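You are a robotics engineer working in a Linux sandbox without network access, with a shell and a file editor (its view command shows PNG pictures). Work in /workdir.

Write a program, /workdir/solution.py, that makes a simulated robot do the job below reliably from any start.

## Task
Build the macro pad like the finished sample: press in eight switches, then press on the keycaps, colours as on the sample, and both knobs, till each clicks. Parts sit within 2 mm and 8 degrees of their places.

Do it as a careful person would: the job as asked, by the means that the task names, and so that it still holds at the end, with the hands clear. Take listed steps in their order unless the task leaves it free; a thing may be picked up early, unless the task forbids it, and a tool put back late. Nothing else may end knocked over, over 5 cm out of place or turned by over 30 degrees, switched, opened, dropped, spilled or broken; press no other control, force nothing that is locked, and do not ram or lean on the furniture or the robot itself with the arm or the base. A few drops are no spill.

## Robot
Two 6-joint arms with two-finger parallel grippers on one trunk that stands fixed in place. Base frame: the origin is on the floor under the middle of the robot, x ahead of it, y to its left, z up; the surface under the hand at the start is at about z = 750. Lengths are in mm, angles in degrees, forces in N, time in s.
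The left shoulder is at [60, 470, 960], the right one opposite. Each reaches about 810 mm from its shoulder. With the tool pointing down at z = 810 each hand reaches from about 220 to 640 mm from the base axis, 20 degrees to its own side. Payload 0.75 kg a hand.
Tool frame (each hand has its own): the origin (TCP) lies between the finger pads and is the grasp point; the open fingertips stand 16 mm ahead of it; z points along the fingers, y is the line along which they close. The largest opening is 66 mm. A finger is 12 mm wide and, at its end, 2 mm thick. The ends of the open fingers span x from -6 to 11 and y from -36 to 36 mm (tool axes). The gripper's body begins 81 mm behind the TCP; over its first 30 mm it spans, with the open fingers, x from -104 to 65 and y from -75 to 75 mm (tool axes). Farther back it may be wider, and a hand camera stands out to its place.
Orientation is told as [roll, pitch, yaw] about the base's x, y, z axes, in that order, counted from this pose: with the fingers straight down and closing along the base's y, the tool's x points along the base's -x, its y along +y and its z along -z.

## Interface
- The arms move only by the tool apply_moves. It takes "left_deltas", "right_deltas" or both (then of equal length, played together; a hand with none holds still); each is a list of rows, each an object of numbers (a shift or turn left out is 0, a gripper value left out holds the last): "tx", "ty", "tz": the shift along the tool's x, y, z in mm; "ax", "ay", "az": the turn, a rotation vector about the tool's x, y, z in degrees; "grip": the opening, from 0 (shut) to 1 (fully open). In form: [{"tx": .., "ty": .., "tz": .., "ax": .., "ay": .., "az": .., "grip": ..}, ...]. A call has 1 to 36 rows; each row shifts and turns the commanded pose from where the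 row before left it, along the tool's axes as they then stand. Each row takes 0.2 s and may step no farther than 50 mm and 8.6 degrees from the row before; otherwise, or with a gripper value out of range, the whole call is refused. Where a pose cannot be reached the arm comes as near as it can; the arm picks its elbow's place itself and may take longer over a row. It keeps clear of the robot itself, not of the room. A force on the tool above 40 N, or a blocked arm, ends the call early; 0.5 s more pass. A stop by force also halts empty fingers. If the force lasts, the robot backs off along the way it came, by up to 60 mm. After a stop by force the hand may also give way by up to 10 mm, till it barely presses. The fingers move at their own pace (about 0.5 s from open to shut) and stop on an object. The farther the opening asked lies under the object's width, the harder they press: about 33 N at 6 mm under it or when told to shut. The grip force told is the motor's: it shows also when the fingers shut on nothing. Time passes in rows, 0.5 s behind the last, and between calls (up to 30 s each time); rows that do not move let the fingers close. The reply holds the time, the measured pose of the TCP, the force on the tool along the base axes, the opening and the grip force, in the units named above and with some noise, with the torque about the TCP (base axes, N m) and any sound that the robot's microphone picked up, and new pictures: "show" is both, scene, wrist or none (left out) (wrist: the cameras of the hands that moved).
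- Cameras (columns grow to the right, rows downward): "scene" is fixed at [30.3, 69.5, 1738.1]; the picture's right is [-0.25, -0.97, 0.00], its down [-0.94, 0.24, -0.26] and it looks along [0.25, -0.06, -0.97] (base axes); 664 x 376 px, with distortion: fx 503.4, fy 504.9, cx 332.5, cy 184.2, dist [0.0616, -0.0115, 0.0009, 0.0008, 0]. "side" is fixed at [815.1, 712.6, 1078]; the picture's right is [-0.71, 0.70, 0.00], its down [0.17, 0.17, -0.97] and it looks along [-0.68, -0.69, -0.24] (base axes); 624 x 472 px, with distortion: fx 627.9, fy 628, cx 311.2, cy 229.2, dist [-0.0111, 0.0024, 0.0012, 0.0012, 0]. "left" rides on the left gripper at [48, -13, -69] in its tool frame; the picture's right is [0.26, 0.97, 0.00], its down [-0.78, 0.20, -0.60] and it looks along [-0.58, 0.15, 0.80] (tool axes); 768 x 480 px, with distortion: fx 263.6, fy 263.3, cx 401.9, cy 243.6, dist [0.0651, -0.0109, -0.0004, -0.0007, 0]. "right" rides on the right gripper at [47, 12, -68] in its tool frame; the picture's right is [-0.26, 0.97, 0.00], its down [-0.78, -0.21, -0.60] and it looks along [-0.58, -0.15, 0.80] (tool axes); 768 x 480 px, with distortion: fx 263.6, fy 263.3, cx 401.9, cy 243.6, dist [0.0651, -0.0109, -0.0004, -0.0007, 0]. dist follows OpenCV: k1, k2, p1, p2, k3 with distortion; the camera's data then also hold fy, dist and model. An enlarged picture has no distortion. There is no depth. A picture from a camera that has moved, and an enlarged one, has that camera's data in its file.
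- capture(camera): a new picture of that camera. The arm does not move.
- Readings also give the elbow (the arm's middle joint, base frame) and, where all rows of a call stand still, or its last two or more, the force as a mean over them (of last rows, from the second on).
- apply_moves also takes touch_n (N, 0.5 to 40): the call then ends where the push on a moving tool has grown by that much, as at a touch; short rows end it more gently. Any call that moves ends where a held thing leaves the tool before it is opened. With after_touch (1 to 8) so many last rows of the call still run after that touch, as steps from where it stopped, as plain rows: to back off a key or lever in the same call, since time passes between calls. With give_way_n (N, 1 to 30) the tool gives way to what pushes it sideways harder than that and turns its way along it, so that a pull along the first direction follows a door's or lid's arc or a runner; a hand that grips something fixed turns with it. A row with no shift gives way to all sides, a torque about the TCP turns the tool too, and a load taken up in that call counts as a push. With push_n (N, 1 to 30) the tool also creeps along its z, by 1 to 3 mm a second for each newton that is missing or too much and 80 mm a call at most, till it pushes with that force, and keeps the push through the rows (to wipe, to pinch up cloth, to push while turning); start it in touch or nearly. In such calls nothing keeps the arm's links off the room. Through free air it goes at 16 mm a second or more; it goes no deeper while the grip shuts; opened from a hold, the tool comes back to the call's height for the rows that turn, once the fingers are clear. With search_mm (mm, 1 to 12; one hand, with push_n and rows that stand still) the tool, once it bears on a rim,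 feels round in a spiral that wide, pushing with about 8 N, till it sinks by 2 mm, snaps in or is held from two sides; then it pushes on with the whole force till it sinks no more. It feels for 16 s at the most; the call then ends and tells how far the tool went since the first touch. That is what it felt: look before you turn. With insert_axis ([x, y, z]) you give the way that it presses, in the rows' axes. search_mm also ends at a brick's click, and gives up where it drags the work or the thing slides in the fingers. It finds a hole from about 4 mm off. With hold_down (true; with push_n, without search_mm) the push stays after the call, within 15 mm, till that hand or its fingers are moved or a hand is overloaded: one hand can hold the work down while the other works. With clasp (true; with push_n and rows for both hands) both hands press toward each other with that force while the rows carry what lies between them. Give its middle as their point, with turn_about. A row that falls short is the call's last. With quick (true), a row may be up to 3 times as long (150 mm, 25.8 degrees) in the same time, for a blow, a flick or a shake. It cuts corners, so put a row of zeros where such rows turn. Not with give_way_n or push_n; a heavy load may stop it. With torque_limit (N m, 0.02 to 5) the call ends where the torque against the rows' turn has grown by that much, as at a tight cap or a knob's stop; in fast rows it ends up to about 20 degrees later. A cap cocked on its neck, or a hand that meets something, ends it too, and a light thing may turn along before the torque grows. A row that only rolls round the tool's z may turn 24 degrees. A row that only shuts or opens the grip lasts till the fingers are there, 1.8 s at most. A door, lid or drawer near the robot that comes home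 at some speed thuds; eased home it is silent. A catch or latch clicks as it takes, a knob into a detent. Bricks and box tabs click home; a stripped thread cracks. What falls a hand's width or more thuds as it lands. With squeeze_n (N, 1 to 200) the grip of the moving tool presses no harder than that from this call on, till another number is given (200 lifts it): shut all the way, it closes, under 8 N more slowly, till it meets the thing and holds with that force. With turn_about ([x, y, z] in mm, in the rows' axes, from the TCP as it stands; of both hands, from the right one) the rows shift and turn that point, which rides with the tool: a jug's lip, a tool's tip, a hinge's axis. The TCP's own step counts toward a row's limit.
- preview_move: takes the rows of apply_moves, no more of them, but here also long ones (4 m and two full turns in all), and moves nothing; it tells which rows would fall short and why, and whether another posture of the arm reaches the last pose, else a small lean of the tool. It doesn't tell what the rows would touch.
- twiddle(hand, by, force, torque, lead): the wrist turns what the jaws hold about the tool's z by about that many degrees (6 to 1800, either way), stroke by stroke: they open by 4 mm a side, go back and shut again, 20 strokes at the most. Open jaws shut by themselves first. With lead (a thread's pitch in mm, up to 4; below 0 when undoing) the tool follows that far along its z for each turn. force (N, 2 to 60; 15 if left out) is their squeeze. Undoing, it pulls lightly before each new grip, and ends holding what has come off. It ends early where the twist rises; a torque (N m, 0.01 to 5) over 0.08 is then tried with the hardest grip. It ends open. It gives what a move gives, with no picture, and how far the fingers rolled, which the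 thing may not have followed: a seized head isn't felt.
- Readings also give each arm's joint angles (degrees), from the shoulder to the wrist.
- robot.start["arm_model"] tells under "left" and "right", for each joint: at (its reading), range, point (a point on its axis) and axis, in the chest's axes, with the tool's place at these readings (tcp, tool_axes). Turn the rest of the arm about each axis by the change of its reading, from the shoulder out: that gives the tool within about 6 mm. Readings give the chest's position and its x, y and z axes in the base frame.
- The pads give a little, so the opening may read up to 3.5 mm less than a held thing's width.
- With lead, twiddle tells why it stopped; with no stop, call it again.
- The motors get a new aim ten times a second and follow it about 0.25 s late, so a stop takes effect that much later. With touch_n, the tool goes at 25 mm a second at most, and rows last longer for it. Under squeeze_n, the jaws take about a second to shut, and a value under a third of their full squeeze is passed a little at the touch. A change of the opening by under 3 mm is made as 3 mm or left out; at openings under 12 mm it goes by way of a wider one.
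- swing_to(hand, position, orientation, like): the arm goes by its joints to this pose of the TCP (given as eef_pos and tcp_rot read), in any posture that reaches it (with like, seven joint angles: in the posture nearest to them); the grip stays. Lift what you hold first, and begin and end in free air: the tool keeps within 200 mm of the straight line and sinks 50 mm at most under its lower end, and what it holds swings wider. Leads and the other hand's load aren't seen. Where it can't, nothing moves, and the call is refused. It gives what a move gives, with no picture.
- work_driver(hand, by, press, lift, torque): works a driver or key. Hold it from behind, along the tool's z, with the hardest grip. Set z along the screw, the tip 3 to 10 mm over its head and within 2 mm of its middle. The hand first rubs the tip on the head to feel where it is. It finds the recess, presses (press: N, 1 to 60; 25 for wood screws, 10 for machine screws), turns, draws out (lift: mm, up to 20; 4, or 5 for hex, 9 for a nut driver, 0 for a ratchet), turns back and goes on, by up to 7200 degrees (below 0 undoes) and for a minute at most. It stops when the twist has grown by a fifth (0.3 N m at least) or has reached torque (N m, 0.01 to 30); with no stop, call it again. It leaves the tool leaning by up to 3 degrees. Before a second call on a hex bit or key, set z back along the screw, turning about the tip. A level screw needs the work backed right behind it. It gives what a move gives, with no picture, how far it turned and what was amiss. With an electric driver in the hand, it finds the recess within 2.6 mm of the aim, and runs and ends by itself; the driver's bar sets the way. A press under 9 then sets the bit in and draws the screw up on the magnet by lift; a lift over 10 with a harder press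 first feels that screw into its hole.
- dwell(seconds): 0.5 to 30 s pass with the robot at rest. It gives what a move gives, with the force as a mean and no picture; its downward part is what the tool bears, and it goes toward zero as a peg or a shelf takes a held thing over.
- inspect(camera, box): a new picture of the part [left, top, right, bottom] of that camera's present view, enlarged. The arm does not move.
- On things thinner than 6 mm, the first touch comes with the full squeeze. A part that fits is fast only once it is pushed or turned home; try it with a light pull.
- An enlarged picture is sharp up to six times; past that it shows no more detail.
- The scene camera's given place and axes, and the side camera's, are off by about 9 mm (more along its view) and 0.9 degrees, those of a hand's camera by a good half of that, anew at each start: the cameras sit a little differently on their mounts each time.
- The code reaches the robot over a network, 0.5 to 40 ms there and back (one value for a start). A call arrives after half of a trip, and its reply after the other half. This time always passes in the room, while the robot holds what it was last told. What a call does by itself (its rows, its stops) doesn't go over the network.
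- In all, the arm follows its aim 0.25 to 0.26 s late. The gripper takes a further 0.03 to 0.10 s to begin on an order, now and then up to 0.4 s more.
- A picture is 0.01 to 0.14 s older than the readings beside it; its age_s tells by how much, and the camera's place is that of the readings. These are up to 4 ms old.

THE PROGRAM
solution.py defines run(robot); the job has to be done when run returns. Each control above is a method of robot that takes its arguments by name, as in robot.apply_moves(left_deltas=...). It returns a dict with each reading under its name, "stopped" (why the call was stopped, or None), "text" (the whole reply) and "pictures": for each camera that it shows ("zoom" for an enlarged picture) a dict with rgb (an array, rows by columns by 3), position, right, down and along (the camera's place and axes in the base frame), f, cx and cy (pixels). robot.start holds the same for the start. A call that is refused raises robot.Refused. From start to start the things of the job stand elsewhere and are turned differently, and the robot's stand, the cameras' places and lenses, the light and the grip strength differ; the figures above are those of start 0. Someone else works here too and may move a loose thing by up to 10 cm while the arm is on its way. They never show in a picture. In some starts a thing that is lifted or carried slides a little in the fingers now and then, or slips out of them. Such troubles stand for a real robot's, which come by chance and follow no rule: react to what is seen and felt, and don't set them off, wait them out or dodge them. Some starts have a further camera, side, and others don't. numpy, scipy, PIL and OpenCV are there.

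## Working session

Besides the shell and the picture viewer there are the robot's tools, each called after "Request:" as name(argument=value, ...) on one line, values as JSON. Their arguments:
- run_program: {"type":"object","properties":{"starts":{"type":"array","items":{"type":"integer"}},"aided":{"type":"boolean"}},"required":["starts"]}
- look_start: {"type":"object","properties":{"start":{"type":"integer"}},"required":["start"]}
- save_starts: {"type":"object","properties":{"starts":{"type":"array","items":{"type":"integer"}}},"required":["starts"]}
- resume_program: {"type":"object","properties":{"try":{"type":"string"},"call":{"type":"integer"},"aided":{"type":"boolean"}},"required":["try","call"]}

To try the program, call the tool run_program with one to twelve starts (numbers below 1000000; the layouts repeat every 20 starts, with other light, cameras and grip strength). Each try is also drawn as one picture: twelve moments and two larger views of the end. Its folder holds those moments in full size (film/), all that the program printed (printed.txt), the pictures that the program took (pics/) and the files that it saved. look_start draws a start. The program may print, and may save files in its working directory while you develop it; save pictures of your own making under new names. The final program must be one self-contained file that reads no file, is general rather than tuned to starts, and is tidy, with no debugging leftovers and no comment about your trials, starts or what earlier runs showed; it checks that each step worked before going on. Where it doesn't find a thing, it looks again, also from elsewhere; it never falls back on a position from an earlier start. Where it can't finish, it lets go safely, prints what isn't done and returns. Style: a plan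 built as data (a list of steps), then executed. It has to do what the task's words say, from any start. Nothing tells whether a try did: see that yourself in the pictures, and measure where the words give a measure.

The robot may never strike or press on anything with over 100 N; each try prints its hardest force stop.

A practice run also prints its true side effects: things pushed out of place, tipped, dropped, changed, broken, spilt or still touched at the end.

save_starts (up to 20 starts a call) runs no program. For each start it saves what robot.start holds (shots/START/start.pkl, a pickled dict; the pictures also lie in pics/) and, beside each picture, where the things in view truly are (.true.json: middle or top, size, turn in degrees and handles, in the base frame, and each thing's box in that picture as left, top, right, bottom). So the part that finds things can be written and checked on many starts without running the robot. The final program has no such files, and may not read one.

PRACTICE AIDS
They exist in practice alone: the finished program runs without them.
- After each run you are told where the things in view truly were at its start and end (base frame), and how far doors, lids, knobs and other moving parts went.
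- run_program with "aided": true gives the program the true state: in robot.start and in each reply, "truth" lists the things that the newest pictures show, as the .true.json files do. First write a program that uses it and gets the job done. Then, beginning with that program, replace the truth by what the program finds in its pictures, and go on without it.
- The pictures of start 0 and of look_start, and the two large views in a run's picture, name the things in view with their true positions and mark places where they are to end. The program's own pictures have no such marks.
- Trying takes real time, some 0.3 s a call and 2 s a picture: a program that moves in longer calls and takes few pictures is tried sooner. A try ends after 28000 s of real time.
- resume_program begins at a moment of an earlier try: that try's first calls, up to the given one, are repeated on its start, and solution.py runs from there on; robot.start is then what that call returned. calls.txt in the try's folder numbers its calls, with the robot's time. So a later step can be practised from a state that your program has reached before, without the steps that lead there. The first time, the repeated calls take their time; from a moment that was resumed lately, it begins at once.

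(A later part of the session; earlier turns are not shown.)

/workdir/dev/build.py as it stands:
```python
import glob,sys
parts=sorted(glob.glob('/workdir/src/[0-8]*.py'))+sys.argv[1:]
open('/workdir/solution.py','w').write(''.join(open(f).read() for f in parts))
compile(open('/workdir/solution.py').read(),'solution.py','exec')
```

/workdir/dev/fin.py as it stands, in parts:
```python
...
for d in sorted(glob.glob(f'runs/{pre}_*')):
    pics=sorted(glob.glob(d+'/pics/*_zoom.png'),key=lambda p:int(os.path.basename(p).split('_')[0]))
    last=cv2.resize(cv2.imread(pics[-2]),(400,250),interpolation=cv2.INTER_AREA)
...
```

```bash
cd /workdir; sed -n 310,372p runs/037_start87/calls.txt | awk '{printf "%s:%s:%s  ",$1,$2,substr($4,1,3)}'; echo; ls runs/037_start87/pics/*.png | sed 's/.*\///;s/_zoom.png//' | sort -n | awk '$1>320 && $1<420' | tr '\n' ' '; echo; sed -n 600,670p runs/037_start83/calls.txt | awk '{printf "%s:%s:%s  ",$1,$2,substr($4,1,3)}'; echo;  ls runs/037_start83/pics/*.png | sed 's/.*\///;s/_zoom.png//' | sort -n | awk '$1>620 && $1<730' | tr '\n' ' '; cat dev/dbg.py | head -70; cat dev/trace.py
```

```text
310:343.3:app  311:349.2:app  312:349.2:ins  313:351.1:app  314:351.2:ins  315:352.8:app  316:354.5:app  317:355.5:app  318:356.2:app  319:356.9:app  320:357.0:ins  321:358.2:app  322:361.2:app  323:361.2:ins  324:361.5:ins  325:363.3:app  326:365.1:app  327:366.8:app  328:368.6:app  329:369.7:app  330:370.8:app  331:371.7:app  332:371.7:ins  333:372.8:app  334:374.0:app  335:375.6:app  336:376.0:ins  337:376.2:ins  338:378.1:app  339:379.5:app  340:381.3:app  341:383.0:app  342:384.8:app  343:386.6:app  344:387.3:swi  345:389.1:app  346:390.2:app  347:391.2:app  348:392.1:app  349:393.1:app  350:394.6:app  351:397.7:app  352:397.8:ins  353:399.7:app  354:399.8:ins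  355:401.4:app  356:403.1:app  357:404.9:app  358:405.6:swi  359:407.4:app  360:408.2:swi  361:410.4:app  362:410.4:ins  363:410.6:ins  364:410.8:ins  365:410.9:ins  366:412.6:app  367:412.6:ins  368:412.9:ins  369:413.1:ins  370:414.1:swi  371:418.2:app  372:421.8:app  
332 336 337 349 351 358 361 362 371 375 376 392 394 402 403 404 405 407 408 410 414 416 418 
600:683.8:app  601:684.5:app  602:684.5:ins  603:685.6:app  604:688.3:app  605:688.3:ins  606:688.5:ins  607:690.3:app  608:691.4:app  609:692.3:app  610:693.3:app  611:694.2:app  612:694.9:app  613:696.2:app  614:697.8:app  615:700.6:app  616:700.6:ins  617:702.5:app  618:702.5:ins  619:703.8:app  620:705.5:app  621:707.2:app  622:708.9:app  623:709.8:app  624:709.8:ins  625:710.9:app  626:713.3:app  627:713.3:ins  628:713.5:ins  629:715.3:app  630:717.0:app  631:718.7:app  632:720.5:app  633:721.6:app  634:722.5:app  635:723.4:app  636:724.4:app  637:725.1:app  638:726.3:app  639:727.9:app  640:731.8:app  641:735.5:app  642:735.5:ins  643:739.3:app  644:739.3:ins  645:741.2:app  646:741.2:ins  647:742.5:app  648:744.2:app  649:745.1:app  650:745.9:app  651:746.7:app  652:746.7:ins  653:747.8:app  654:754.0:app  655:755.5:app  656:756.8:app  657:757.5:app  658:758.4:app  659:760.0:app  660:766.2:app  661:767.0:swi  662:773.1:app  663:773.1:ins  664:774.9:app  665:774.9:ins  666:776.2:app  667:777.9:app  668:779.7:app  669:780.6:app  670:781.3:app  
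622 623 624 625 626 629 630 631 632 634 636 646 653 656 657 668 670 676 679 680 695 697 699 705 717 719 726 

# ---- dev layer
import sys,pickle,time
sys.stdout=open('log.txt','w',buffering=1)
np.set_printoptions(suppress=True,linewidth=220,precision=2)
_N=[0]
def snap(view,items,txt='',blockers=(),keep=True,more=''):
    im=view.rgb[...,::-1].copy()
    for k,(shape,T) in enumerate(items):
        rows=shape.samples(T,view.eye); P=apply(T,rows[:,:3]); P=P[~view.covered(P,[b for b in blockers if b[1] is not T])]
        for u in view.project(P):
            if abs(u).max()<5000: cv2.circle(im,(int(u[0]*16),int(u[1]*16)),15,[(0,255,0),(255,0,255),(255,255,0)][k%3],-1,cv2.LINE_AA,4)
    _N[0]+=1; txt=f'{_N[0]} '+txt
    cv2.putText(im,txt,(3,18),0,.6,(0,0,0),3);cv2.putText(im,txt,(3,18),0,.6,(255,255,0))
    cv2.imwrite(f's{_N[0]:03d}.jpg',im)
    if keep: pickle.dump(dict(pic=dict(rgb=view.rgb,f=view.f,cx=view.centre[0],cy=view.centre[1]),camera=view.camera,items=[(s.name,T) for s,T in items],blockers=[(s.name,T) for s,T in blockers],txt=txt),open(f's{_N[0]:03d}.pkl','wb'))
    print('  snap',txt,more)
def extra(reply):
    return ' | '.join(l for l in reply['text'].split('\n') if not l.startswith(('left','right','chest','t:')))

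# ---- dev tracing
import functools,traceback
_J=[None]; _T=[0.0]; _F={}
CAP_T=2200; CAP_R=14
class Capped(Exception): pass
def now(): return _T[0]
def fmt(T): return f'{T[:3,3].round(1)} yaw {yaw_of(T):.0f} tilt {angle(T[:3,2],UP):.0f}'
def wrap_(cls,name,before=None,after=None):
    old=cls.__dict__[name]; static=isinstance(old,staticmethod); fn=old.__func__ if static else old
    @functools.wraps(fn)
    def new(*a,**k):
        if before: before(*a,**k)
        r=fn(*a,**k)
        if after: after(r,*a,**k)
        return r
    setattr(cls,name,staticmethod(new) if static else new)
wrap_(Job,'__init__',after=lambda r,s,robot:_J.__setitem__(0,s))
_calls=[0]
def _call(reply,s,control,**k):
    _calls[0]+=1
    if 't' in reply: _T[0]=reply['t']
    if s.side+'_ft_force' in reply: _F[s.side]=np.array(reply[s.side+'_ft_force'])
    e=[l for l in reply['text'].split('\n') if l.startswith('heard')]
    if e or reply['stopped']: print('   !!',now(),e,reply['stopped'],s.tool[:3,3].round())
    if now()>CAP_T: raise Capped()
wrap_(Arm,'call',after=_call)
wrap_(Arm,'resync',before=lambda s:print('   resync',s.side,now(),sys._getframe(3).f_code.co_name))
def _cal(r,s,arm,*a): print('calibrated',arm.side,'t',now(),'n',len(arm.chain.sightings),'misfit',round(arm.chain.misfit,1),arm.chain.errors[:12])
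wrap_(Bench,'calibrate_arm',after=_cal)
wrap_(Bench,'calibrate',after=lambda r,s:print('pads',{k.name:fmt(v) for k,v in s.pads.items()},'frame',gap(pose(),s.arms[0].chain.frame)))
wrap_(Bench,'read_colours',after=lambda r,s,pad:print('colours',r.round(2).tolist()))
def _srch(r,s,seats):
    if len(seats)>1:
        print('search done t',now(),'lacking',[str(x) for x in s.lacking(seats)])
        for p in s.loose: print('   ',p.shape.name,fmt(p.pose),'m %.2f'%p.margin,p.colour if p.shape is CAP else '')
wrap_(Bench,'search',after=_srch)
wrap_(Bench,'scan',before=lambda s,c,d,t,th:print('scan',np.round(c),d,t,th,'t',now(),'loose',len(s.loose)))
_ident=identify
def identify(view,point,floor,blockers,astray=(),*a,**k):
    sh,f=_ident(view,point,floor,blockers,astray,*a,**k)
    if astray or _J[0].bench.filled: snap(view,[(sh,f.pose)],f'id {sh.name} {f.score:.2f} v{f.visible:.2f} {f.pose[:3,3].round()} t{angle(f.pose[:3,2],UP):.0f}',blockers,more=f'at {np.round(point)} fl {floor}')
    return sh,f
_spots=spots
def spots(view,centre,half,*a):
    r=_spots(view,centre,half,*a)
    if a==(DESK+9,True): snap(view,[(KNOB,flat_pose(p-KNOB.centre)) for p,m in r[:6]],'spots',more=str(np.round(centre)))
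    return r
def _see(r,s,arm,shape,guesses,blockers=(),*a,**k):
    v,f=r; who=sys._getframe(2).f_code.co_name
    snap(v,[(shape,f.pose)],f'{who} {shape.name} {f.score:.2f} v{f.visible:.2f}',arm.fingers+list(blockers),keep=margin(shape,f)<0 or not stands(f.pose),more=f'{fmt(f.pose)} moved {gap(guesses[0],f.pose).round(1)} t {now()}')
wrap_(Bench,'see',after=_see)
_learn=Chain.learn
def learn(s,q,view,shape,fit,mark):
    b=_J[0].bench
    _learn(s,q,view,shape,fit,mark)
    if b.colours is not None and len(b.colours): snap(view,[(shape,fit.pose)],f'{shape.name} {fit.score:.2f} v{fit.visible:.2f}',b.mounted(),keep=fit.score<.45,more=f'{fmt(fit.pose)} moved {gap(b.pads[CASE],fit.pose).round(2)} sd {np.sqrt(np.diag(fit.spread)).round(2)}')
    else: snap(view,[(shape,fit.pose)],f'cal {shape.name} {fit.score:.2f} v{fit.visible:.2f}',keep=False,more=f'{fmt(fit.pose)} misfit {s.misfit:.1f}')
Chain.learn=learn
wrap_(Bench,'find_pad_again',before=lambda s,arm,shape,*a:(snap(arm.look(),[(shape,s.pads[shape])],'LOST PAD')),after=lambda r,s,arm,shape,*a:print('FOUND PAD',fmt(s.pads[shape])))
wrap_(Job,'pick',before=lambda s,p,r:print(f'PICK {p.shape.name} {fmt(p.pose)} by {r.arm.side} lean {r.lean} yaw {yaw_of(r.start):.0f} strain {r.strain:.1f} t {now()} call {_calls[0]}'),after=lambda _,s,p,r:print('   held',s.load.arm.opening,(s.load.pose[:3,3]-inv(hold(p.shape,r.lean))[:3,3]).round(1),'t',now()))
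wrap_(Job,'set_down',before=lambda s,T:print('PUT',T[:3,3].round(),'lean %.0f'%angle(T[:3,2],-UP),'part',fmt(T@s.load.pose),'t',now()))
_tr=[0]
def _rec(s):
    _tr[0]+=1; print('RECOVER t',now(),'call',_calls[0],[(a.tool[:3,3].round(),a.opening) for a in s.bench.arms])
    if _tr[0]>CAP_R: raise Capped()
wrap_(Job,'recover',before=_rec)
_seat=[None]
wrap_(Job,'insert',before=lambda s,seat:(_seat.__setitem__(0,seat),print('INSERT',seat,'t',now())))
wrap_(Job,'press',before=lambda s,seat:(_seat.__setitem__(0,seat),print('PRESS',seat,'t',now())))
def _low(r,s,point,level,force=0,steps=2):
    who=sys._getframe(2).f_code.co_name; p=apply(s.tool,point)
    if who=='sink': return
    if who!='set_down': p=apply(inv(_seat[0].pose(_J[0].bench.pads[CASE])),p)
    print(f'     F{force} at {p[0]:.2f} {p[1]:.2f} {p[2]:.2f} f {_F[s.side]} op {s.opening}')
wrap_(Arm,'lower',after=_low)
_t=[0]
wrap_(Arm,'sink',before=lambda s,*a:_t.__setitem__(0,_calls[0]),after=lambda r,s,point,level:print(f'     sank {apply(s.tool,point)[2]-level:.2f} in {_calls[0]-_t[0]}'))
def _lu(r,s,point,spot,height,slacks):
    p=apply(s.tool,point); print(f'     lined miss {(p+(p[2]-spot[2])*s.drop(point)-spot)[:2].round(2)} h {p[2]-spot[2]:.1f} tries {(now()-_t[0])/1.7:.1f} stretch {s.chain.stretch(s.tool):.0f} tilt {angle(s.tool[:3,2],-UP):.0f} lag {(s.lag-USUAL_LAG)[:,:3].round(1).tolist()}')
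wrap_(Arm,'line_up',before=lambda s,*a:_t.__setitem__(0,now()),after=_lu)
wrap_(Bench,'free_spots',after=lambda r,s,*a:print('spots',[(round(float(w),1),p[:2].round().tolist()) for w,p in r]))
_run=run
def run(robot):
    try: _run(robot)
    except Capped: print('CAPPED')
    except Exception: print(traceback.format_exc()); raise
    print('END t',now(),'calls',_calls[0],'clicks',_J[0].bench.clicks)
```

```bash
cd /workdir; python3 - <<'EOF'
import cv2,numpy as np
t=[]
for n in (361,362,371,375,376,392,394,402,403):
    im=cv2.resize(cv2.imread(f'runs/037_start87/pics/{n}_zoom.png'),(480,300),interpolation=cv2.INTER_AREA); cv2.putText(im,str(n),(4,18),0,.6,(0,255,255),2); t.append(im)
cv2.imwrite('dev/o.png',np.vstack([np.hstack(t[i:i+3]) for i in range(0,9,3)]))
EOF
```

```text
(no output)
```

View /workdir/dev/o.png

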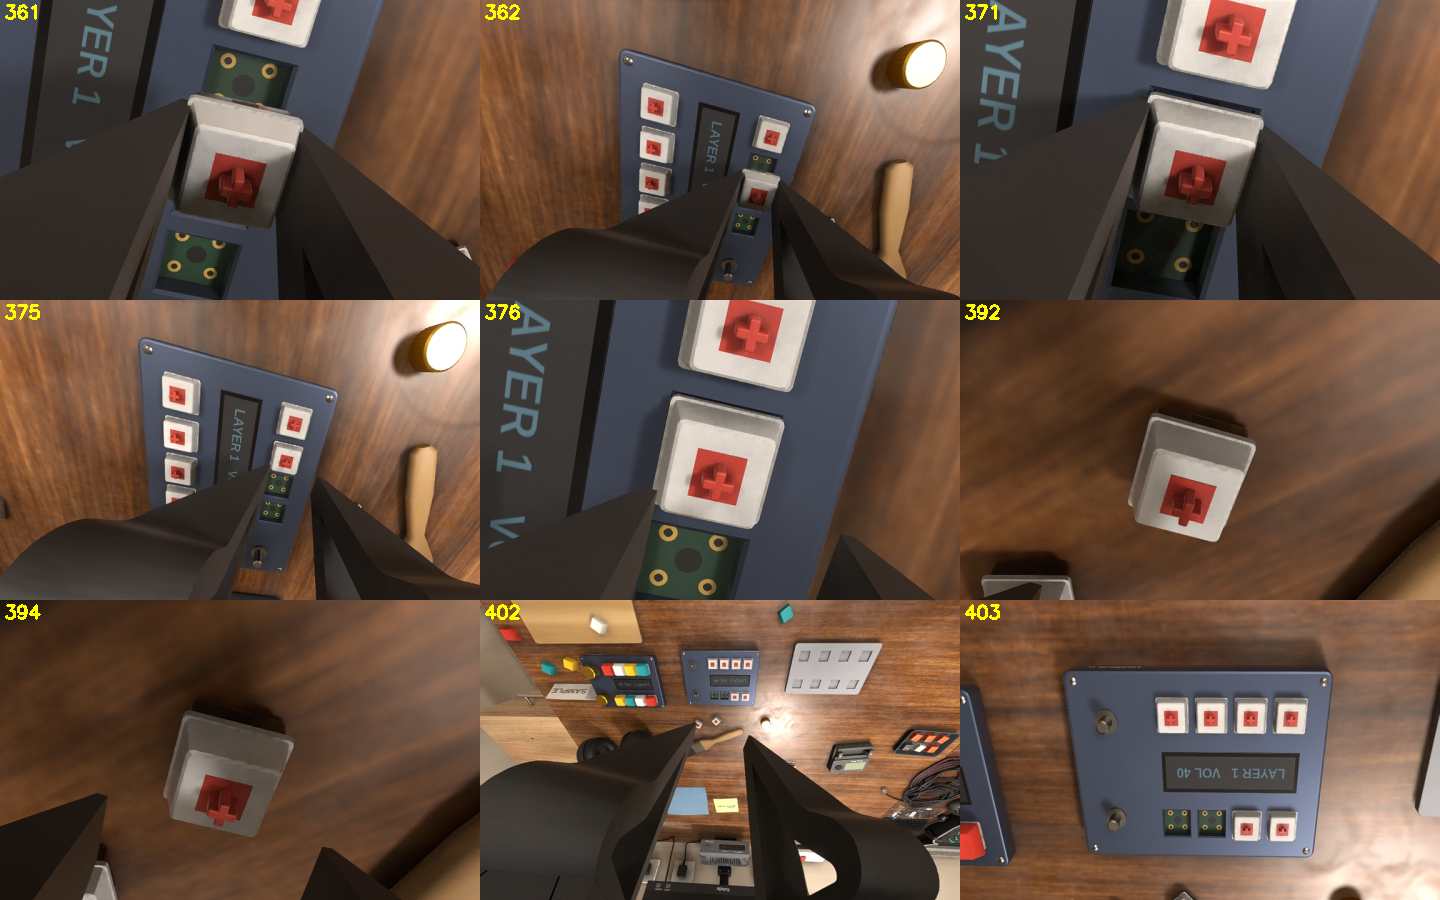

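```bash
cd /workdir; cp solution.py dev/final_037.py; python3 dev/build.py dev/dbg.py dev/trace.py; cat dev/lg.sh
```

```text
#!/bin/bash
# summary of a run's logs
for d in runs/$1*; do echo "=== $d"; grep -v "snap \|^     \|^scan\|^    [a-z]\|resync\|^   held\|^INSERT\|^PRESS\|^PICK\|^PUT\|^spots\|heard: snap'\] None\|^colours" $d/log.txt | cut -c1-${2:-170} | tail -${3:-30}; done
```

Request:
run_program(starts=[96,97,98,99,100,101,102,104,110,112,114,124])

```text
start 96: the program ran to its end; ended at 998 s after 858 calls; force stops 0; side effects: none; picture: runs/038_start96/film.png
truly, at the start (base frame, mm): macro pad case middle [435.0, 153.0, 765.0], turned -87.0 degrees; key switch middle [290.0, 282.0, 758.0], turned 155.0 degrees; red blank keycap middle [415.0, -173.0, 755.0], turned -151.0 degrees; key switch middle [536.0, 336.0, 758.0], turned -92.0 degrees; white blank keycap middle [293.0, 186.0, 755.0], turned -120.0 degrees; key switch middle [274.0, 423.0, 758.0], turned 32.0 degrees; teal blank keycap middle [338.0, -84.0, 760.0], turned 83.0 degrees; key switch middle [273.0, 481.0, 758.0], turned -158.0 degrees; yellow blank keycap middle [394.0, 264.0, 755.0], turned 29.0 degrees; key switch middle [348.0, 236.0, 758.0], turned -157.0 degrees; teal blank keycap middle [407.0, -132.0, 755.0], turned -145.0 degrees; key switch middle [356.0, 465.0, 758.0], turned 13.0 degrees; yellow blank keycap middle [332.0, 121.0, 755.0], turned 100.0 degrees; key switch middle [480.0, 349.0, 758.0], turned -173.0 degrees; white blank keycap middle [332.0, 301.0, 755.0], turned -140.0 degrees; key switch middle [513.0, 146.0, 758.0], turned -145.0 degrees
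truly, at the end (base frame, mm): macro pad case middle [431.0, 157.0, 765.0], turned -87.0 degrees; key switch middle [457.0, 165.0, 771.0], turned 93.0 degrees; red blank keycap middle [455.0, 203.0, 779.0], turned 93.0 degrees; key switch middle [401.0, 201.0, 771.0], turned -87.0 degrees; white blank keycap middle [403.0, 163.0, 779.0], turned -86.0 degrees; key switch middle [456.0, 184.0, 771.0], turned 92.0 degrees; teal blank keycap middle [457.0, 165.0, 779.0], turned -87.0 degrees; key switch middle [402.0, 182.0, 771.0], turned -177.0 degrees; yellow blank keycap middle [402.0, 182.0, 779.0], turned 93.0 degrees; key switch middle [404.0, 144.0, 771.0], turned -87.0 degrees; teal blank keycap middle [401.0, 201.0, 779.0], turned 93.0 degrees; key switch middle [403.0, 163.0, 771.0], turned 2.0 degrees; yellow blank keycap middle [458.0, 146.0, 779.0], turned -176.0 degrees; key switch middle [455.0, 203.0, 771.0], turned -88.0 degrees; white blank keycap middle [456.0, 184.0, 779.0], turned -87.0 degrees; key switch middle [458.0, 146.0, 771.0], turned -87.0 degrees

start 97: the program ran to its end; ended at 1084 s after 909 calls; force stops 0; side effects: none; picture: runs/038_start97/film.png
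truly, at the start (base frame, mm): macro pad case middle [495.0, 80.0, 765.0], turned -90.0 degrees; key switch middle [579.0, 317.0, 758.0], turned -129.0 degrees; red blank keycap middle [363.0, -262.0, 755.0], turned -49.0 degrees; key switch middle [332.0, 285.0, 758.0], turned -38.0 degrees; white blank keycap middle [409.0, -268.0, 755.0], turned -9.0 degrees; key switch middle [567.0, 86.0, 758.0], turned -173.0 degrees; teal blank keycap middle [416.0, 46.0, 755.0], turned 54.0 degrees; key switch middle [402.0, 263.0, 758.0], turned 12.0 degrees; yellow blank keycap middle [411.0, 104.0, 755.0], turned 36.0 degrees; key switch middle [387.0, 359.0, 758.0], turned 23.0 degrees; teal blank keycap middle [347.0, 48.0, 755.0], turned -169.0 degrees; key switch middle [376.0, 192.0, 758.0], turned -102.0 degrees; yellow blank keycap middle [348.0, -128.0, 760.0], turned 41.0 degrees; key switch middle [352.0, 13.0, 758.0], turned -7.0 degrees; white blank keycap middle [341.0, 89.0, 755.0], turned 180.0 degrees; key switch middle [509.0, 410.0, 758.0], turned -24.0 degrees
truly, at the end (base frame, mm): macro pad case middle [494.0, 82.0, 765.0], turned -93.0 degrees; key switch middle [467.0, 90.0, 771.0], turned -93.0 degrees; red blank keycap middle [523.0, 125.0, 779.0], turned -94.0 degrees; key switch middle [468.0, 109.0, 771.0], turned -3.0 degrees; white blank keycap middle [522.0, 106.0, 779.0], turned -3.0 degrees; key switch middle [520.0, 68.0, 771.0], turned 86.0 degrees; teal blank keycap middle [521.0, 87.0, 779.0], turned 86.0 degrees; key switch middle [522.0, 106.0, 771.0], turned 87.0 degrees; yellow blank keycap middle [468.0, 109.0, 779.0], turned 88.0 degrees; key switch middle [466.0, 71.0, 771.0], turned -93.0 degrees; teal blank keycap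 middle [469.0, 128.0, 779.0], turned -93.0 degrees; key switch middle [523.0, 125.0, 771.0], turned -93.0 degrees; yellow blank keycap middle [520.0, 68.0, 779.0], turned 87.0 degrees; key switch middle [521.0, 87.0, 771.0], turned -3.0 degrees; white blank keycap middle [467.0, 90.0, 779.0], turned -93.0 degrees; key switch middle [469.0, 128.0, 771.0], turned -3.0 degrees

start 98: the program ran to its end; ended at 1084 s after 933 calls; force stops 0; side effects: none; picture: runs/038_start98/film.png
truly, at the start (base frame, mm): macro pad case middle [396.0, 164.0, 765.0], turned -92.0 degrees; key switch middle [412.0, 437.0, 758.0], turned -137.0 degrees; red blank keycap middle [239.0, -197.0, 755.0], turned 123.0 degrees; key switch middle [497.0, 38.0, 758.0], turned 146.0 degrees; white blank keycap middle [307.0, -93.0, 760.0], turned 93.0 degrees; key switch middle [263.0, 233.0, 758.0], turned -176.0 degrees; teal blank keycap middle [349.0, -207.0, 755.0], turned -27.0 degrees; key switch middle [248.0, 397.0, 758.0], turned 170.0 degrees; yellow blank keycap middle [274.0, -46.0, 760.0], turned -54.0 degrees; key switch middle [557.0, 329.0, 758.0], turned -124.0 degrees; teal blank keycap middle [300.0, 65.0, 755.0], turned 39.0 degrees; key switch middle [226.0, 61.0, 758.0], turned -137.0 degrees; yellow blank keycap middle [380.0, -154.0, 755.0], turned 60.0 degrees; key switch middle [461.0, 327.0, 758.0], turned 92.0 degrees; white blank keycap middle [338.0, -148.0, 758.0], turned -110.0 degrees; key switch middle [350.0, 510.0, 758.0], turned 60.0 degrees
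truly, at the end (base frame, mm): macro pad case middle [393.0, 167.0, 765.0], turned -91.0 degrees; key switch middle [367.0, 193.0, 771.0], turned -91.0 degrees; red blank keycap middle [421.0, 211.0, 779.0], turned -2.0 degrees; key switch middle [420.0, 173.0, 771.0], turned 89.0 degrees; white blank keycap middle [366.0, 174.0, 779.0], turned 90.0 degrees; key switch middle [366.0, 155.0, 771.0], turned -91.0 degrees; teal blank keycap middle [420.0, 173.0, 779.0], turned -2.0 degrees; key switch middle [421.0, 192.0, 771.0], turned 89.0 degrees; yellow blank keycap middle [367.0, 193.0, 779.0], turned 0.0 degrees; key switch middle [367.0, 212.0, 771.0], turned -92.0 degrees; teal blank keycap middle [367.0, 212.0, 779.0], turned 89.0 degrees; key switch middle [420.0, 154.0, 771.0], turned -91.0 degrees; yellow blank keycap middle [420.0, 154.0, 779.0], turned 178.0 degrees; key switch middle [366.0, 174.0, 771.0], turned 179.0 degrees; white blank keycap middle [421.0, 192.0, 779.0], turned 89.0 degrees; key switch middle [421.0, 211.0, 771.0], turned 0.0 degrees

start 99: the program ran to its end; ended at 1171 s after 963 calls; force stops 0; side effects: none; picture: runs/038_start99/film.png
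truly, at the start (base frame, mm): macro pad case middle [396.0, 119.0, 765.0], turned 90.0 degrees; key switch middle [531.0, 359.0, 758.0], turned -11.0 degrees; red blank keycap middle [381.0, -83.0, 759.0], turned -91.0 degrees; key switch middle [295.0, 283.0, 758.0], turned 4.0 degrees; white blank keycap middle [305.0, 194.0, 755.0], turned 4.0 degrees; key switch middle [364.0, 244.0, 758.0], turned -125.0 degrees; teal blank keycap middle [424.0, -199.0, 755.0], turned -151.0 degrees; key switch middle [590.0, 264.0, 758.0], turned 54.0 degrees; yellow blank keycap middle [501.0, 5.0, 755.0], turned 61.0 degrees; key switch middle [538.0, 312.0, 758.0], turned -180.0 degrees; teal blank keycap middle [432.0, -249.0, 755.0], turned 64.0 degrees; key switch middle [395.0, 404.0, 758.0], turned -86.0 degrees; yellow blank keycap middle [335.0, -277.0, 755.0], turned -11.0 degrees; key switch middle [355.0, 20.0, 758.0], turned 68.0 degrees; white blank keycap middle [283.0, 63.0, 755.0], turned -54.0 degrees; key switch middle [399.0, 0.0, 758.0], turned -148.0 degrees
truly, at the end (base frame, mm): macro pad case middle [390.0, 125.0, 765.0], turned 90.0 degrees; key switch middle [417.0, 118.0, 771.0], turned 0.0 degrees; red blank keycap middle [363.0, 80.0, 779.0], turned 0.0 degrees; key switch middle [363.0, 80.0, 771.0], turned -90.0 degrees; white blank keycap middle [363.0, 99.0, 779.0], turned -90.0 degrees; key switch middle [417.0, 137.0, 771.0], turned -90.0 degrees; teal blank keycap middle [363.0, 118.0, 779.0], turned 0.0 degrees; key switch middle [363.0, 99.0, 771.0], turned 0.0 degrees; yellow blank keycap middle [363.0, 137.0, 779.0], turned 91.0 degrees; key switch middle [363.0, 137.0, 771.0], turned 90.0 degrees; teal blank keycap middle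 [417.0, 80.0, 779.0], turned 91.0 degrees; key switch middle [417.0, 80.0, 771.0], turned -90.0 degrees; yellow blank keycap middle [417.0, 99.0, 779.0], turned 90.0 degrees; key switch middle [417.0, 99.0, 771.0], turned 90.0 degrees; white blank keycap middle [417.0, 118.0, 779.0], turned 0.0 degrees; key switch middle [363.0, 118.0, 771.0], turned -90.0 degrees

start 100: the program ran to its end; ended at 933 s after 752 calls; force stops 0; side effects: none; picture: runs/038_start100/film.png
truly, at the start (base frame, mm): macro pad case middle [411.0, 113.0, 765.0], turned -81.0 degrees; key switch middle [257.0, 90.0, 758.0], turned 14.0 degrees; red blank keycap middle [359.0, -159.0, 755.0], turned 97.0 degrees; key switch middle [248.0, 283.0, 758.0], turned -62.0 degrees; white blank keycap middle [293.0, -94.0, 760.0], turned -177.0 degrees; key switch middle [467.0, 324.0, 758.0], turned 106.0 degrees; teal blank keycap middle [286.0, -225.0, 755.0], turned 29.0 degrees; key switch middle [494.0, 133.0, 758.0], turned 38.0 degrees; yellow blank keycap middle [290.0, 239.0, 755.0], turned 11.0 degrees; key switch middle [441.0, 219.0, 758.0], turned 11.0 degrees; teal blank keycap middle [260.0, 46.0, 755.0], turned 174.0 degrees; key switch middle [310.0, 357.0, 758.0], turned 115.0 degrees; yellow blank keycap middle [351.0, -203.0, 755.0], turned -147.0 degrees; key switch middle [256.0, 432.0, 758.0], turned 20.0 degrees; white blank keycap middle [357.0, 214.0, 755.0], turned -72.0 degrees; key switch middle [226.0, 379.0, 758.0], turned 21.0 degrees
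truly, at the end (base frame, mm): macro pad case middle [406.0, 118.0, 765.0], turned -79.0 degrees; key switch middle [374.0, 139.0, 771.0], turned 101.0 degrees; red blank keycap middle [424.0, 168.0, 779.0], turned -169.0 degrees; key switch middle [424.0, 168.0, 771.0], turned 11.0 degrees; white blank keycap middle [427.0, 149.0, 779.0], turned -168.0 degrees; key switch middle [371.0, 157.0, 771.0], turned 101.0 degrees; teal blank keycap middle [431.0, 130.0, 779.0], turned -77.0 degrees; key switch middle [378.0, 120.0, 771.0], turned 101.0 degrees; yellow blank keycap middle [374.0, 139.0, 779.0], turned -79.0 degrees; key switch middle [382.0, 101.0, 771.0], turned -79.0 degrees; teal blank keycap middle [371.0, 157.0, 779.0], turned -79.0 degrees; key switch middle [427.0, 149.0, 771.0], turned -169.0 degrees; yellow blank keycap middle [435.0, 112.0, 779.0], turned 101.0 degrees; key switch middle [431.0, 130.0, 771.0], turned 101.0 degrees; white blank keycap middle [378.0, 120.0, 779.0], turned -169.0 degrees; key switch middle [435.0, 112.0, 771.0], turned 102.0 degrees

start 101: the program ran to its end; ended at 1251 s after 971 calls; force stops 0; side effects: none; picture: runs/038_start101/film.png
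truly, at the start (base frame, mm): macro pad case middle [505.0, 42.0, 765.0], turned -92.0 degrees; key switch middle [609.0, 232.0, 758.0], turned -176.0 degrees; red blank keycap middle [468.0, -247.0, 755.0], turned -120.0 degrees; key switch middle [596.0, -28.0, 758.0], turned -116.0 degrees; white blank keycap middle [474.0, -291.0, 755.0], turned 139.0 degrees; key switch middle [422.0, 10.0, 758.0], turned -102.0 degrees; teal blank keycap middle [420.0, -297.0, 755.0], turned 58.0 degrees; key switch middle [332.0, 64.0, 758.0], turned -79.0 degrees; yellow blank keycap middle [414.0, 69.0, 755.0], turned -178.0 degrees; key switch middle [604.0, 112.0, 758.0], turned -44.0 degrees; teal blank keycap middle [395.0, -191.0, 760.0], turned 143.0 degrees; key switch middle [375.0, -83.0, 763.0], turned 36.0 degrees; yellow blank keycap middle [376.0, 156.0, 755.0], turned 47.0 degrees; key switch middle [484.0, 322.0, 758.0], turned 123.0 degrees; white blank keycap middle [385.0, 7.0, 755.0], turned 132.0 degrees; key switch middle [345.0, 105.0, 758.0], turned 170.0 degrees
truly, at the end (base frame, mm): macro pad case middle [504.0, 49.0, 765.0], turned -92.0 degrees; key switch middle [533.0, 93.0, 771.0], turned 88.0 degrees; red blank keycap middle [477.0, 37.0, 779.0], turned 178.0 degrees; key switch middle [531.0, 36.0, 771.0], turned 178.0 degrees; white blank keycap middle [532.0, 74.0, 779.0], turned 179.0 degrees; key switch middle [477.0, 37.0, 771.0], turned 178.0 degrees; teal blank keycap middle [479.0, 95.0, 779.0], turned 88.0 degrees; key switch middle [479.0, 95.0, 771.0], turned -2.0 degrees; yellow blank keycap middle [531.0, 36.0, 779.0], turned -91.0 degrees; key switch middle [532.0, 74.0, 771.0], turned -92.0 degrees; teal blank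 keycap middle [532.0, 55.0, 779.0], turned 178.0 degrees; key switch middle [532.0, 55.0, 771.0], turned 178.0 degrees; yellow blank keycap middle [478.0, 75.0, 779.0], turned 88.0 degrees; key switch middle [478.0, 56.0, 771.0], turned 178.0 degrees; white blank keycap middle [478.0, 56.0, 779.0], turned 89.0 degrees; key switch middle [478.0, 75.0, 771.0], turned -92.0 degrees

start 102: the program ran to its end; ended at 969 s after 802 calls; force stops 0; side effects: none; picture: runs/038_start102/film.png
truly, at the start (base frame, mm): macro pad case middle [398.0, 114.0, 765.0], turned -82.0 degrees; key switch middle [271.0, 119.0, 758.0], turned -91.0 degrees; red blank keycap middle [337.0, -197.0, 755.0], turned 46.0 degrees; key switch middle [484.0, 413.0, 758.0], turned 2.0 degrees; white blank keycap middle [298.0, 73.0, 755.0], turned -103.0 degrees; key switch middle [443.0, 420.0, 758.0], turned -126.0 degrees; teal blank keycap middle [262.0, -86.0, 760.0], turned 162.0 degrees; key switch middle [329.0, 460.0, 758.0], turned 166.0 degrees; yellow blank keycap middle [473.0, 252.0, 755.0], turned -42.0 degrees; key switch middle [310.0, 166.0, 758.0], turned 15.0 degrees; teal blank keycap middle [379.0, -137.0, 755.0], turned -136.0 degrees; key switch middle [231.0, 93.0, 758.0], turned 130.0 degrees; yellow blank keycap middle [236.0, 256.0, 755.0], turned -21.0 degrees; key switch middle [241.0, 159.0, 758.0], turned -90.0 degrees; white blank keycap middle [242.0, 0.0, 760.0], turned 120.0 degrees; key switch middle [502.0, 362.0, 758.0], turned 25.0 degrees
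truly, at the end (base frame, mm): macro pad case middle [395.0, 118.0, 765.0], turned -82.0 degrees; key switch middle [362.0, 158.0, 771.0], turned 8.0 degrees; red blank keycap middle [370.0, 102.0, 779.0], turned -171.0 degrees; key switch middle [370.0, 102.0, 771.0], turned -82.0 degrees; white blank keycap middle [418.0, 147.0, 779.0], turned -81.0 degrees; key switch middle [365.0, 139.0, 771.0], turned -82.0 degrees; teal blank keycap middle [362.0, 158.0, 779.0], turned -171.0 degrees; key switch middle [418.0, 147.0, 771.0], turned 98.0 degrees; yellow blank keycap middle [365.0, 139.0, 779.0], turned 9.0 degrees; key switch middle [421.0, 128.0, 771.0], turned -82.0 degrees; teal blank keycap middle [421.0, 128.0, 779.0], turned 98.0 degrees; key switch middle [424.0, 110.0, 771.0], turned -172.0 degrees; yellow blank keycap middle [424.0, 110.0, 779.0], turned 10.0 degrees; key switch middle [368.0, 121.0, 771.0], turned 8.0 degrees; white blank keycap middle [368.0, 121.0, 779.0], turned -171.0 degrees; key switch middle [415.0, 166.0, 771.0], turned 98.0 degrees

start 104: the program ran to its end; ended at 1086 s after 882 calls; force stops 0; side effects: none; picture: runs/038_start104/film.png
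truly, at the start (base frame, mm): macro pad case middle [418.0, 154.0, 765.0], turned -86.0 degrees; key switch middle [313.0, 189.0, 758.0], turned 178.0 degrees; red blank keycap middle [243.0, -159.0, 759.0], turned 149.0 degrees; key switch middle [314.0, 55.0, 758.0], turned -101.0 degrees; white blank keycap middle [296.0, -202.0, 755.0], turned 169.0 degrees; key switch middle [474.0, 276.0, 758.0], turned -140.0 degrees; teal blank keycap middle [245.0, -221.0, 755.0], turned -13.0 degrees; key switch middle [500.0, 57.0, 758.0], turned 175.0 degrees; yellow blank keycap middle [259.0, 221.0, 755.0], turned -79.0 degrees; key switch middle [227.0, 430.0, 758.0], turned 32.0 degrees; teal blank keycap middle [373.0, -138.0, 755.0], turned -101.0 degrees; key switch middle [220.0, 113.0, 758.0], turned -151.0 degrees; yellow blank keycap middle [310.0, 145.0, 755.0], turned -24.0 degrees; key switch middle [350.0, 427.0, 758.0], turned -123.0 degrees; white blank keycap middle [356.0, -181.0, 755.0], turned 130.0 degrees; key switch middle [238.0, 184.0, 758.0], turned 19.0 degrees
truly, at the end (base frame, mm): macro pad case middle [418.0, 155.0, 765.0], turned -85.0 degrees; key switch middle [389.0, 178.0, 771.0], turned 94.0 degrees; red blank keycap middle [441.0, 202.0, 779.0], turned -174.0 degrees; key switch middle [441.0, 202.0, 771.0], turned -175.0 degrees; white blank keycap middle [390.0, 159.0, 779.0], turned 5.0 degrees; key switch middle [387.0, 197.0, 771.0], turned -86.0 degrees; teal blank keycap middle [387.0, 197.0, 779.0], turned 5.0 degrees; key switch middle [444.0, 164.0, 771.0], turned 95.0 degrees; yellow blank keycap middle [389.0, 178.0, 779.0], turned 5.0 degrees; key switch middle [442.0, 183.0, 771.0], turned 95.0 degrees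; teal blank keycap middle [444.0, 164.0, 779.0], turned 5.0 degrees; key switch middle [445.0, 145.0, 771.0], turned -86.0 degrees; yellow blank keycap middle [445.0, 145.0, 779.0], turned -86.0 degrees; key switch middle [390.0, 159.0, 771.0], turned -85.0 degrees; white blank keycap middle [442.0, 183.0, 779.0], turned -85.0 degrees; key switch middle [392.0, 140.0, 771.0], turned 94.0 degrees

start 110: the program ran to its end; ended at 1038 s after 891 calls; force stops 0; side effects: none; picture: runs/038_start110/film.png
truly, at the start (base frame, mm): macro pad case middle [379.0, 10.0, 765.0], turned 10.0 degrees; key switch middle [536.0, 117.0, 758.0], turned 157.0 degrees; red blank keycap middle [352.0, -236.0, 755.0], turned -4.0 degrees; key switch middle [230.0, 20.0, 758.0], turned 46.0 degrees; white blank keycap middle [302.0, -305.0, 755.0], turned 166.0 degrees; key switch middle [295.0, -88.0, 763.0], turned -137.0 degrees; teal blank keycap middle [346.0, -291.0, 755.0], turned 16.0 degrees; key switch middle [475.0, 192.0, 758.0], turned 108.0 degrees; yellow blank keycap middle [245.0, -200.0, 760.0], turned 112.0 degrees; key switch middle [296.0, 208.0, 758.0], turned 81.0 degrees; teal blank keycap middle [240.0, -43.0, 755.0], turned -26.0 degrees; key switch middle [471.0, 131.0, 758.0], turned -37.0 degrees; yellow blank keycap middle [287.0, -256.0, 760.0], turned 171.0 degrees; key switch middle [276.0, 14.0, 758.0], turned 46.0 degrees; white blank keycap middle [249.0, 88.0, 755.0], turned 130.0 degrees; key switch middle [316.0, 105.0, 758.0], turned -167.0 degrees
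truly, at the end (base frame, mm): macro pad case middle [378.0, 10.0, 765.0], turned 12.0 degrees; key switch middle [366.0, 35.0, 771.0], turned -168.0 degrees; red blank keycap middle [395.0, -14.0, 779.0], turned 12.0 degrees; key switch middle [395.0, -14.0, 771.0], turned -79.0 degrees; white blank keycap middle [376.0, -18.0, 779.0], turned -169.0 degrees; key switch middle [339.0, -25.0, 771.0], turned -169.0 degrees; teal blank keycap middle [339.0, -25.0, 779.0], turned 11.0 degrees; key switch middle [347.0, 32.0, 771.0], turned 102.0 degrees; yellow blank keycap middle [384.0, 39.0, 779.0], turned 12.0 degrees; key switch middle [376.0, -18.0, 771.0], turned 12.0 degrees; teal blank keycap middle [366.0, 35.0, 779.0], turned 12.0 degrees; key switch middle [358.0, -21.0, 771.0], turned 101.0 degrees; yellow blank keycap middle [358.0, -21.0, 779.0], turned -168.0 degrees; key switch middle [384.0, 39.0, 771.0], turned 11.0 degrees; white blank keycap middle [347.0, 32.0, 779.0], turned 102.0 degrees; key switch middle [328.0, 28.0, 771.0], turned -169.0 degrees

start 112: the program ran to its end; ended at 924 s after 812 calls; force stops 0; side effects: none; picture: runs/038_start112/film.png
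truly, at the start (base frame, mm): macro pad case middle [318.0, 114.0, 765.0], turned 40.0 degrees; key switch middle [293.0, 242.0, 758.0], turned -72.0 degrees; red blank keycap middle [424.0, 157.0, 755.0], turned -173.0 degrees; key switch middle [290.0, 345.0, 758.0], turned 13.0 degrees; white blank keycap middle [253.0, -125.0, 760.0], turned -132.0 degrees; key switch middle [447.0, 101.0, 758.0], turned 117.0 degrees; teal blank keycap middle [289.0, -80.0, 760.0], turned -13.0 degrees; key switch middle [539.0, 224.0, 758.0], turned -119.0 degrees; yellow blank keycap middle [426.0, 60.0, 755.0], turned -159.0 degrees; key switch middle [473.0, 232.0, 758.0], turned 54.0 degrees; teal blank keycap middle [339.0, -202.0, 755.0], turned 115.0 degrees; key switch middle [264.0, 409.0, 758.0], turned 70.0 degrees; yellow blank keycap middle [226.0, -221.0, 755.0], turned 79.0 degrees; key switch middle [409.0, 219.0, 758.0], turned 73.0 degrees; white blank keycap middle [331.0, -87.0, 759.0], turned -87.0 degrees; key switch middle [307.0, 417.0, 758.0], turned -140.0 degrees
truly, at the end (base frame, mm): macro pad case middle [317.0, 114.0, 765.0], turned 40.0 degrees; key switch middle [280.0, 118.0, 771.0], turned -51.0 degrees; red blank keycap middle [344.0, 101.0, 779.0], turned -140.0 degrees; key switch middle [295.0, 130.0, 771.0], turned 39.0 degrees; white blank keycap middle [329.0, 89.0, 779.0], turned 130.0 degrees; key switch middle [300.0, 64.0, 771.0], turned 129.0 degrees; teal blank keycap middle [295.0, 130.0, 779.0], turned -50.0 degrees; key switch middle [315.0, 76.0, 771.0], turned -141.0 degrees; yellow blank keycap middle [315.0, 76.0, 779.0], turned -139.0 degrees; key switch middle [310.0, 142.0, 771.0], turned 39.0 degrees; teal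 blank keycap middle [300.0, 64.0, 779.0], turned 129.0 degrees; key switch middle [266.0, 106.0, 771.0], turned 39.0 degrees; yellow blank keycap middle [310.0, 142.0, 779.0], turned -50.0 degrees; key switch middle [329.0, 89.0, 771.0], turned 40.0 degrees; white blank keycap middle [280.0, 118.0, 779.0], turned -50.0 degrees; key switch middle [344.0, 101.0, 771.0], turned -140.0 degrees

start 114: the program ran to its end; ended at 969 s after 833 calls; force stops 0; side effects: none; picture: runs/038_start114/film.png
truly, at the start (base frame, mm): macro pad case middle [417.0, 91.0, 765.0], turned -90.0 degrees; key switch middle [482.0, 187.0, 758.0], turned -102.0 degrees; red blank keycap middle [318.0, -115.0, 759.0], turned -57.0 degrees; key switch middle [313.0, 208.0, 758.0], turned -106.0 degrees; white blank keycap middle [275.0, 51.0, 755.0], turned -49.0 degrees; key switch middle [309.0, 303.0, 758.0], turned 58.0 degrees; teal blank keycap middle [363.0, -198.0, 755.0], turned -52.0 degrees; key switch middle [256.0, 239.0, 758.0], turned 58.0 degrees; yellow blank keycap middle [228.0, -70.0, 760.0], turned 17.0 degrees; key switch middle [474.0, 293.0, 758.0], turned -106.0 degrees; teal blank keycap middle [311.0, -225.0, 760.0], turned -108.0 degrees; key switch middle [305.0, 369.0, 758.0], turned 130.0 degrees; yellow blank keycap middle [277.0, -82.0, 760.0], turned 98.0 degrees; key switch middle [315.0, 146.0, 758.0], turned 18.0 degrees; white blank keycap middle [317.0, -9.0, 755.0], turned 133.0 degrees; key switch middle [559.0, 147.0, 759.0], turned -44.0 degrees
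truly, at the end (base frame, mm): macro pad case middle [416.0, 94.0, 765.0], turned -89.0 degrees; key switch middle [442.0, 140.0, 771.0], turned -89.0 degrees; red blank keycap middle [442.0, 140.0, 779.0], turned -88.0 degrees; key switch middle [388.0, 119.0, 771.0], turned -89.0 degrees; white blank keycap middle [442.0, 120.0, 779.0], turned 1.0 degrees; key switch middle [443.0, 101.0, 771.0], turned 91.0 degrees; teal blank keycap middle [388.0, 138.0, 779.0], turned 92.0 degrees; key switch middle [388.0, 138.0, 771.0], turned 91.0 degrees; yellow blank keycap middle [388.0, 119.0, 779.0], turned 92.0 degrees; key switch middle [442.0, 120.0, 771.0], turned -179.0 degrees; teal blank keycap middle [443.0, 101.0, 779.0], turned -178.0 degrees; key switch middle [389.0, 100.0, 771.0], turned -179.0 degrees; yellow blank keycap middle [443.0, 82.0, 779.0], turned 92.0 degrees; key switch middle [389.0, 81.0, 771.0], turned 91.0 degrees; white blank keycap middle [389.0, 100.0, 779.0], turned -178.0 degrees; key switch middle [443.0, 82.0, 771.0], turned -89.0 degrees

start 124: the program ran to its end; ended at 1057 s after 859 calls; force stops 0; side effects: none; picture: runs/038_start124/film.png
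truly, at the start (base frame, mm): macro pad case middle [418.0, 154.0, 765.0], turned -86.0 degrees; key switch middle [313.0, 190.0, 758.0], turned 178.0 degrees; red blank keycap middle [243.0, -159.0, 759.0], turned 149.0 degrees; key switch middle [314.0, 55.0, 758.0], turned -101.0 degrees; white blank keycap middle [296.0, -202.0, 755.0], turned 169.0 degrees; key switch middle [474.0, 276.0, 758.0], turned -140.0 degrees; teal blank keycap middle [245.0, -221.0, 755.0], turned -13.0 degrees; key switch middle [500.0, 57.0, 758.0], turned 175.0 degrees; yellow blank keycap middle [259.0, 221.0, 755.0], turned -79.0 degrees; key switch middle [227.0, 430.0, 758.0], turned 32.0 degrees; teal blank keycap middle [373.0, -138.0, 755.0], turned -101.0 degrees; key switch middle [220.0, 113.0, 758.0], turned -151.0 degrees; yellow blank keycap middle [310.0, 145.0, 755.0], turned -24.0 degrees; key switch middle [350.0, 427.0, 758.0], turned -123.0 degrees; white blank keycap middle [356.0, -181.0, 755.0], turned 130.0 degrees; key switch middle [238.0, 184.0, 758.0], turned 19.0 degrees
truly, at the end (base frame, mm): macro pad case middle [416.0, 157.0, 765.0], turned -86.0 degrees; key switch middle [390.0, 143.0, 771.0], turned 94.0 degrees; red blank keycap middle [440.0, 204.0, 779.0], turned -176.0 degrees; key switch middle [386.0, 200.0, 771.0], turned -86.0 degrees; white blank keycap middle [441.0, 185.0, 779.0], turned -85.0 degrees; key switch middle [389.0, 162.0, 771.0], turned -86.0 degrees; teal blank keycap middle [386.0, 200.0, 779.0], turned 4.0 degrees; key switch middle [442.0, 166.0, 771.0], turned 94.0 degrees; yellow blank keycap middle [444.0, 147.0, 779.0], turned 4.0 degrees; key switch middle [441.0, 185.0, 771.0], turned 94.0 degrees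; teal blank keycap middle [442.0, 166.0, 779.0], turned 4.0 degrees; key switch middle [444.0, 147.0, 771.0], turned -86.0 degrees; yellow blank keycap middle [387.0, 181.0, 779.0], turned 6.0 degrees; key switch middle [387.0, 181.0, 771.0], turned -86.0 degrees; white blank keycap middle [389.0, 162.0, 779.0], turned -86.0 degrees; key switch middle [440.0, 204.0, 771.0], turned 94.0 degrees
```

```bash
cd /workdir; for d in runs/038_*; do echo "== $d"; grep -h "^press home\|^find\|^read\|^calibrate the\|^compare\|Not done\|is built\|^END\|Traceback\|stopped" $d/log.txt | cut -c1-150; done
```

```text
== runs/038_start100
The macro pad is built.
END t 932.7 calls 752 clicks 18
== runs/038_start101
press home switch 5: the part doesn't sit in switch 5
press home switch 5: a part has dropped into switch 5
press home switch 6: the part sits too deep in the fingers
The macro pad is built.
END t 1251.3 calls 971 clicks 18
== runs/038_start102
The macro pad is built.
END t 968.6 calls 802 clicks 18
== runs/038_start104
press home switch 2: the part sits too deep in the fingers
press home cap 3: the cap isn't where it was seen
The macro pad is built.
END t 1085.6 calls 882 clicks 18
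== runs/038_start110
press home switch 2: the part sits too deep in the fingers
   !! 903.0 [] stopped in row 5 (left hand): the held thing left the tool; the commanded pose is now the measured one [285. 277. 770.]
press home knob 2: the left hand was stopped in row 5 (left hand): the held thing left the tool; the commanded pose is now the measured one
press home knob 2: the knob lies another way than it seemed
The macro pad is built.
END t 1038.2 calls 891 clicks 18
== runs/038_start112
press home switch 4: the part sits too deep in the fingers
The macro pad is built.
END t 924.3 calls 812 clicks 18
== runs/038_start114
The macro pad is built.
END t 969.3 calls 833 clicks 18
== runs/038_start124
The macro pad is built.
END t 1057.4 calls 859 clicks 18
== runs/038_start96
press home switch 1: the part doesn't sit in switch 1
press home switch 1: a part has dropped into switch 1
The macro pad is built.
END t 998.1 calls 858 clicks 18
== runs/038_start97
press home switch 3: the part sits too deep in the fingers
press home switch 8: the part sits too deep in the fingers
The macro pad is built.
END t 1084.1 calls 909 clicks 18
== runs/038_start98
press home switch 5: the part doesn't sit in switch 5
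press home switch 6: the switch isn't where it was seen
The macro pad is built.
END t 1083.6 calls 933 clicks 18
== runs/038_start99
press home switch 4: the part sits too deep in the fingers
press home switch 7: the switch isn't where it was seen
The macro pad is built.
END t 1170.9 calls 963 clicks 18
```

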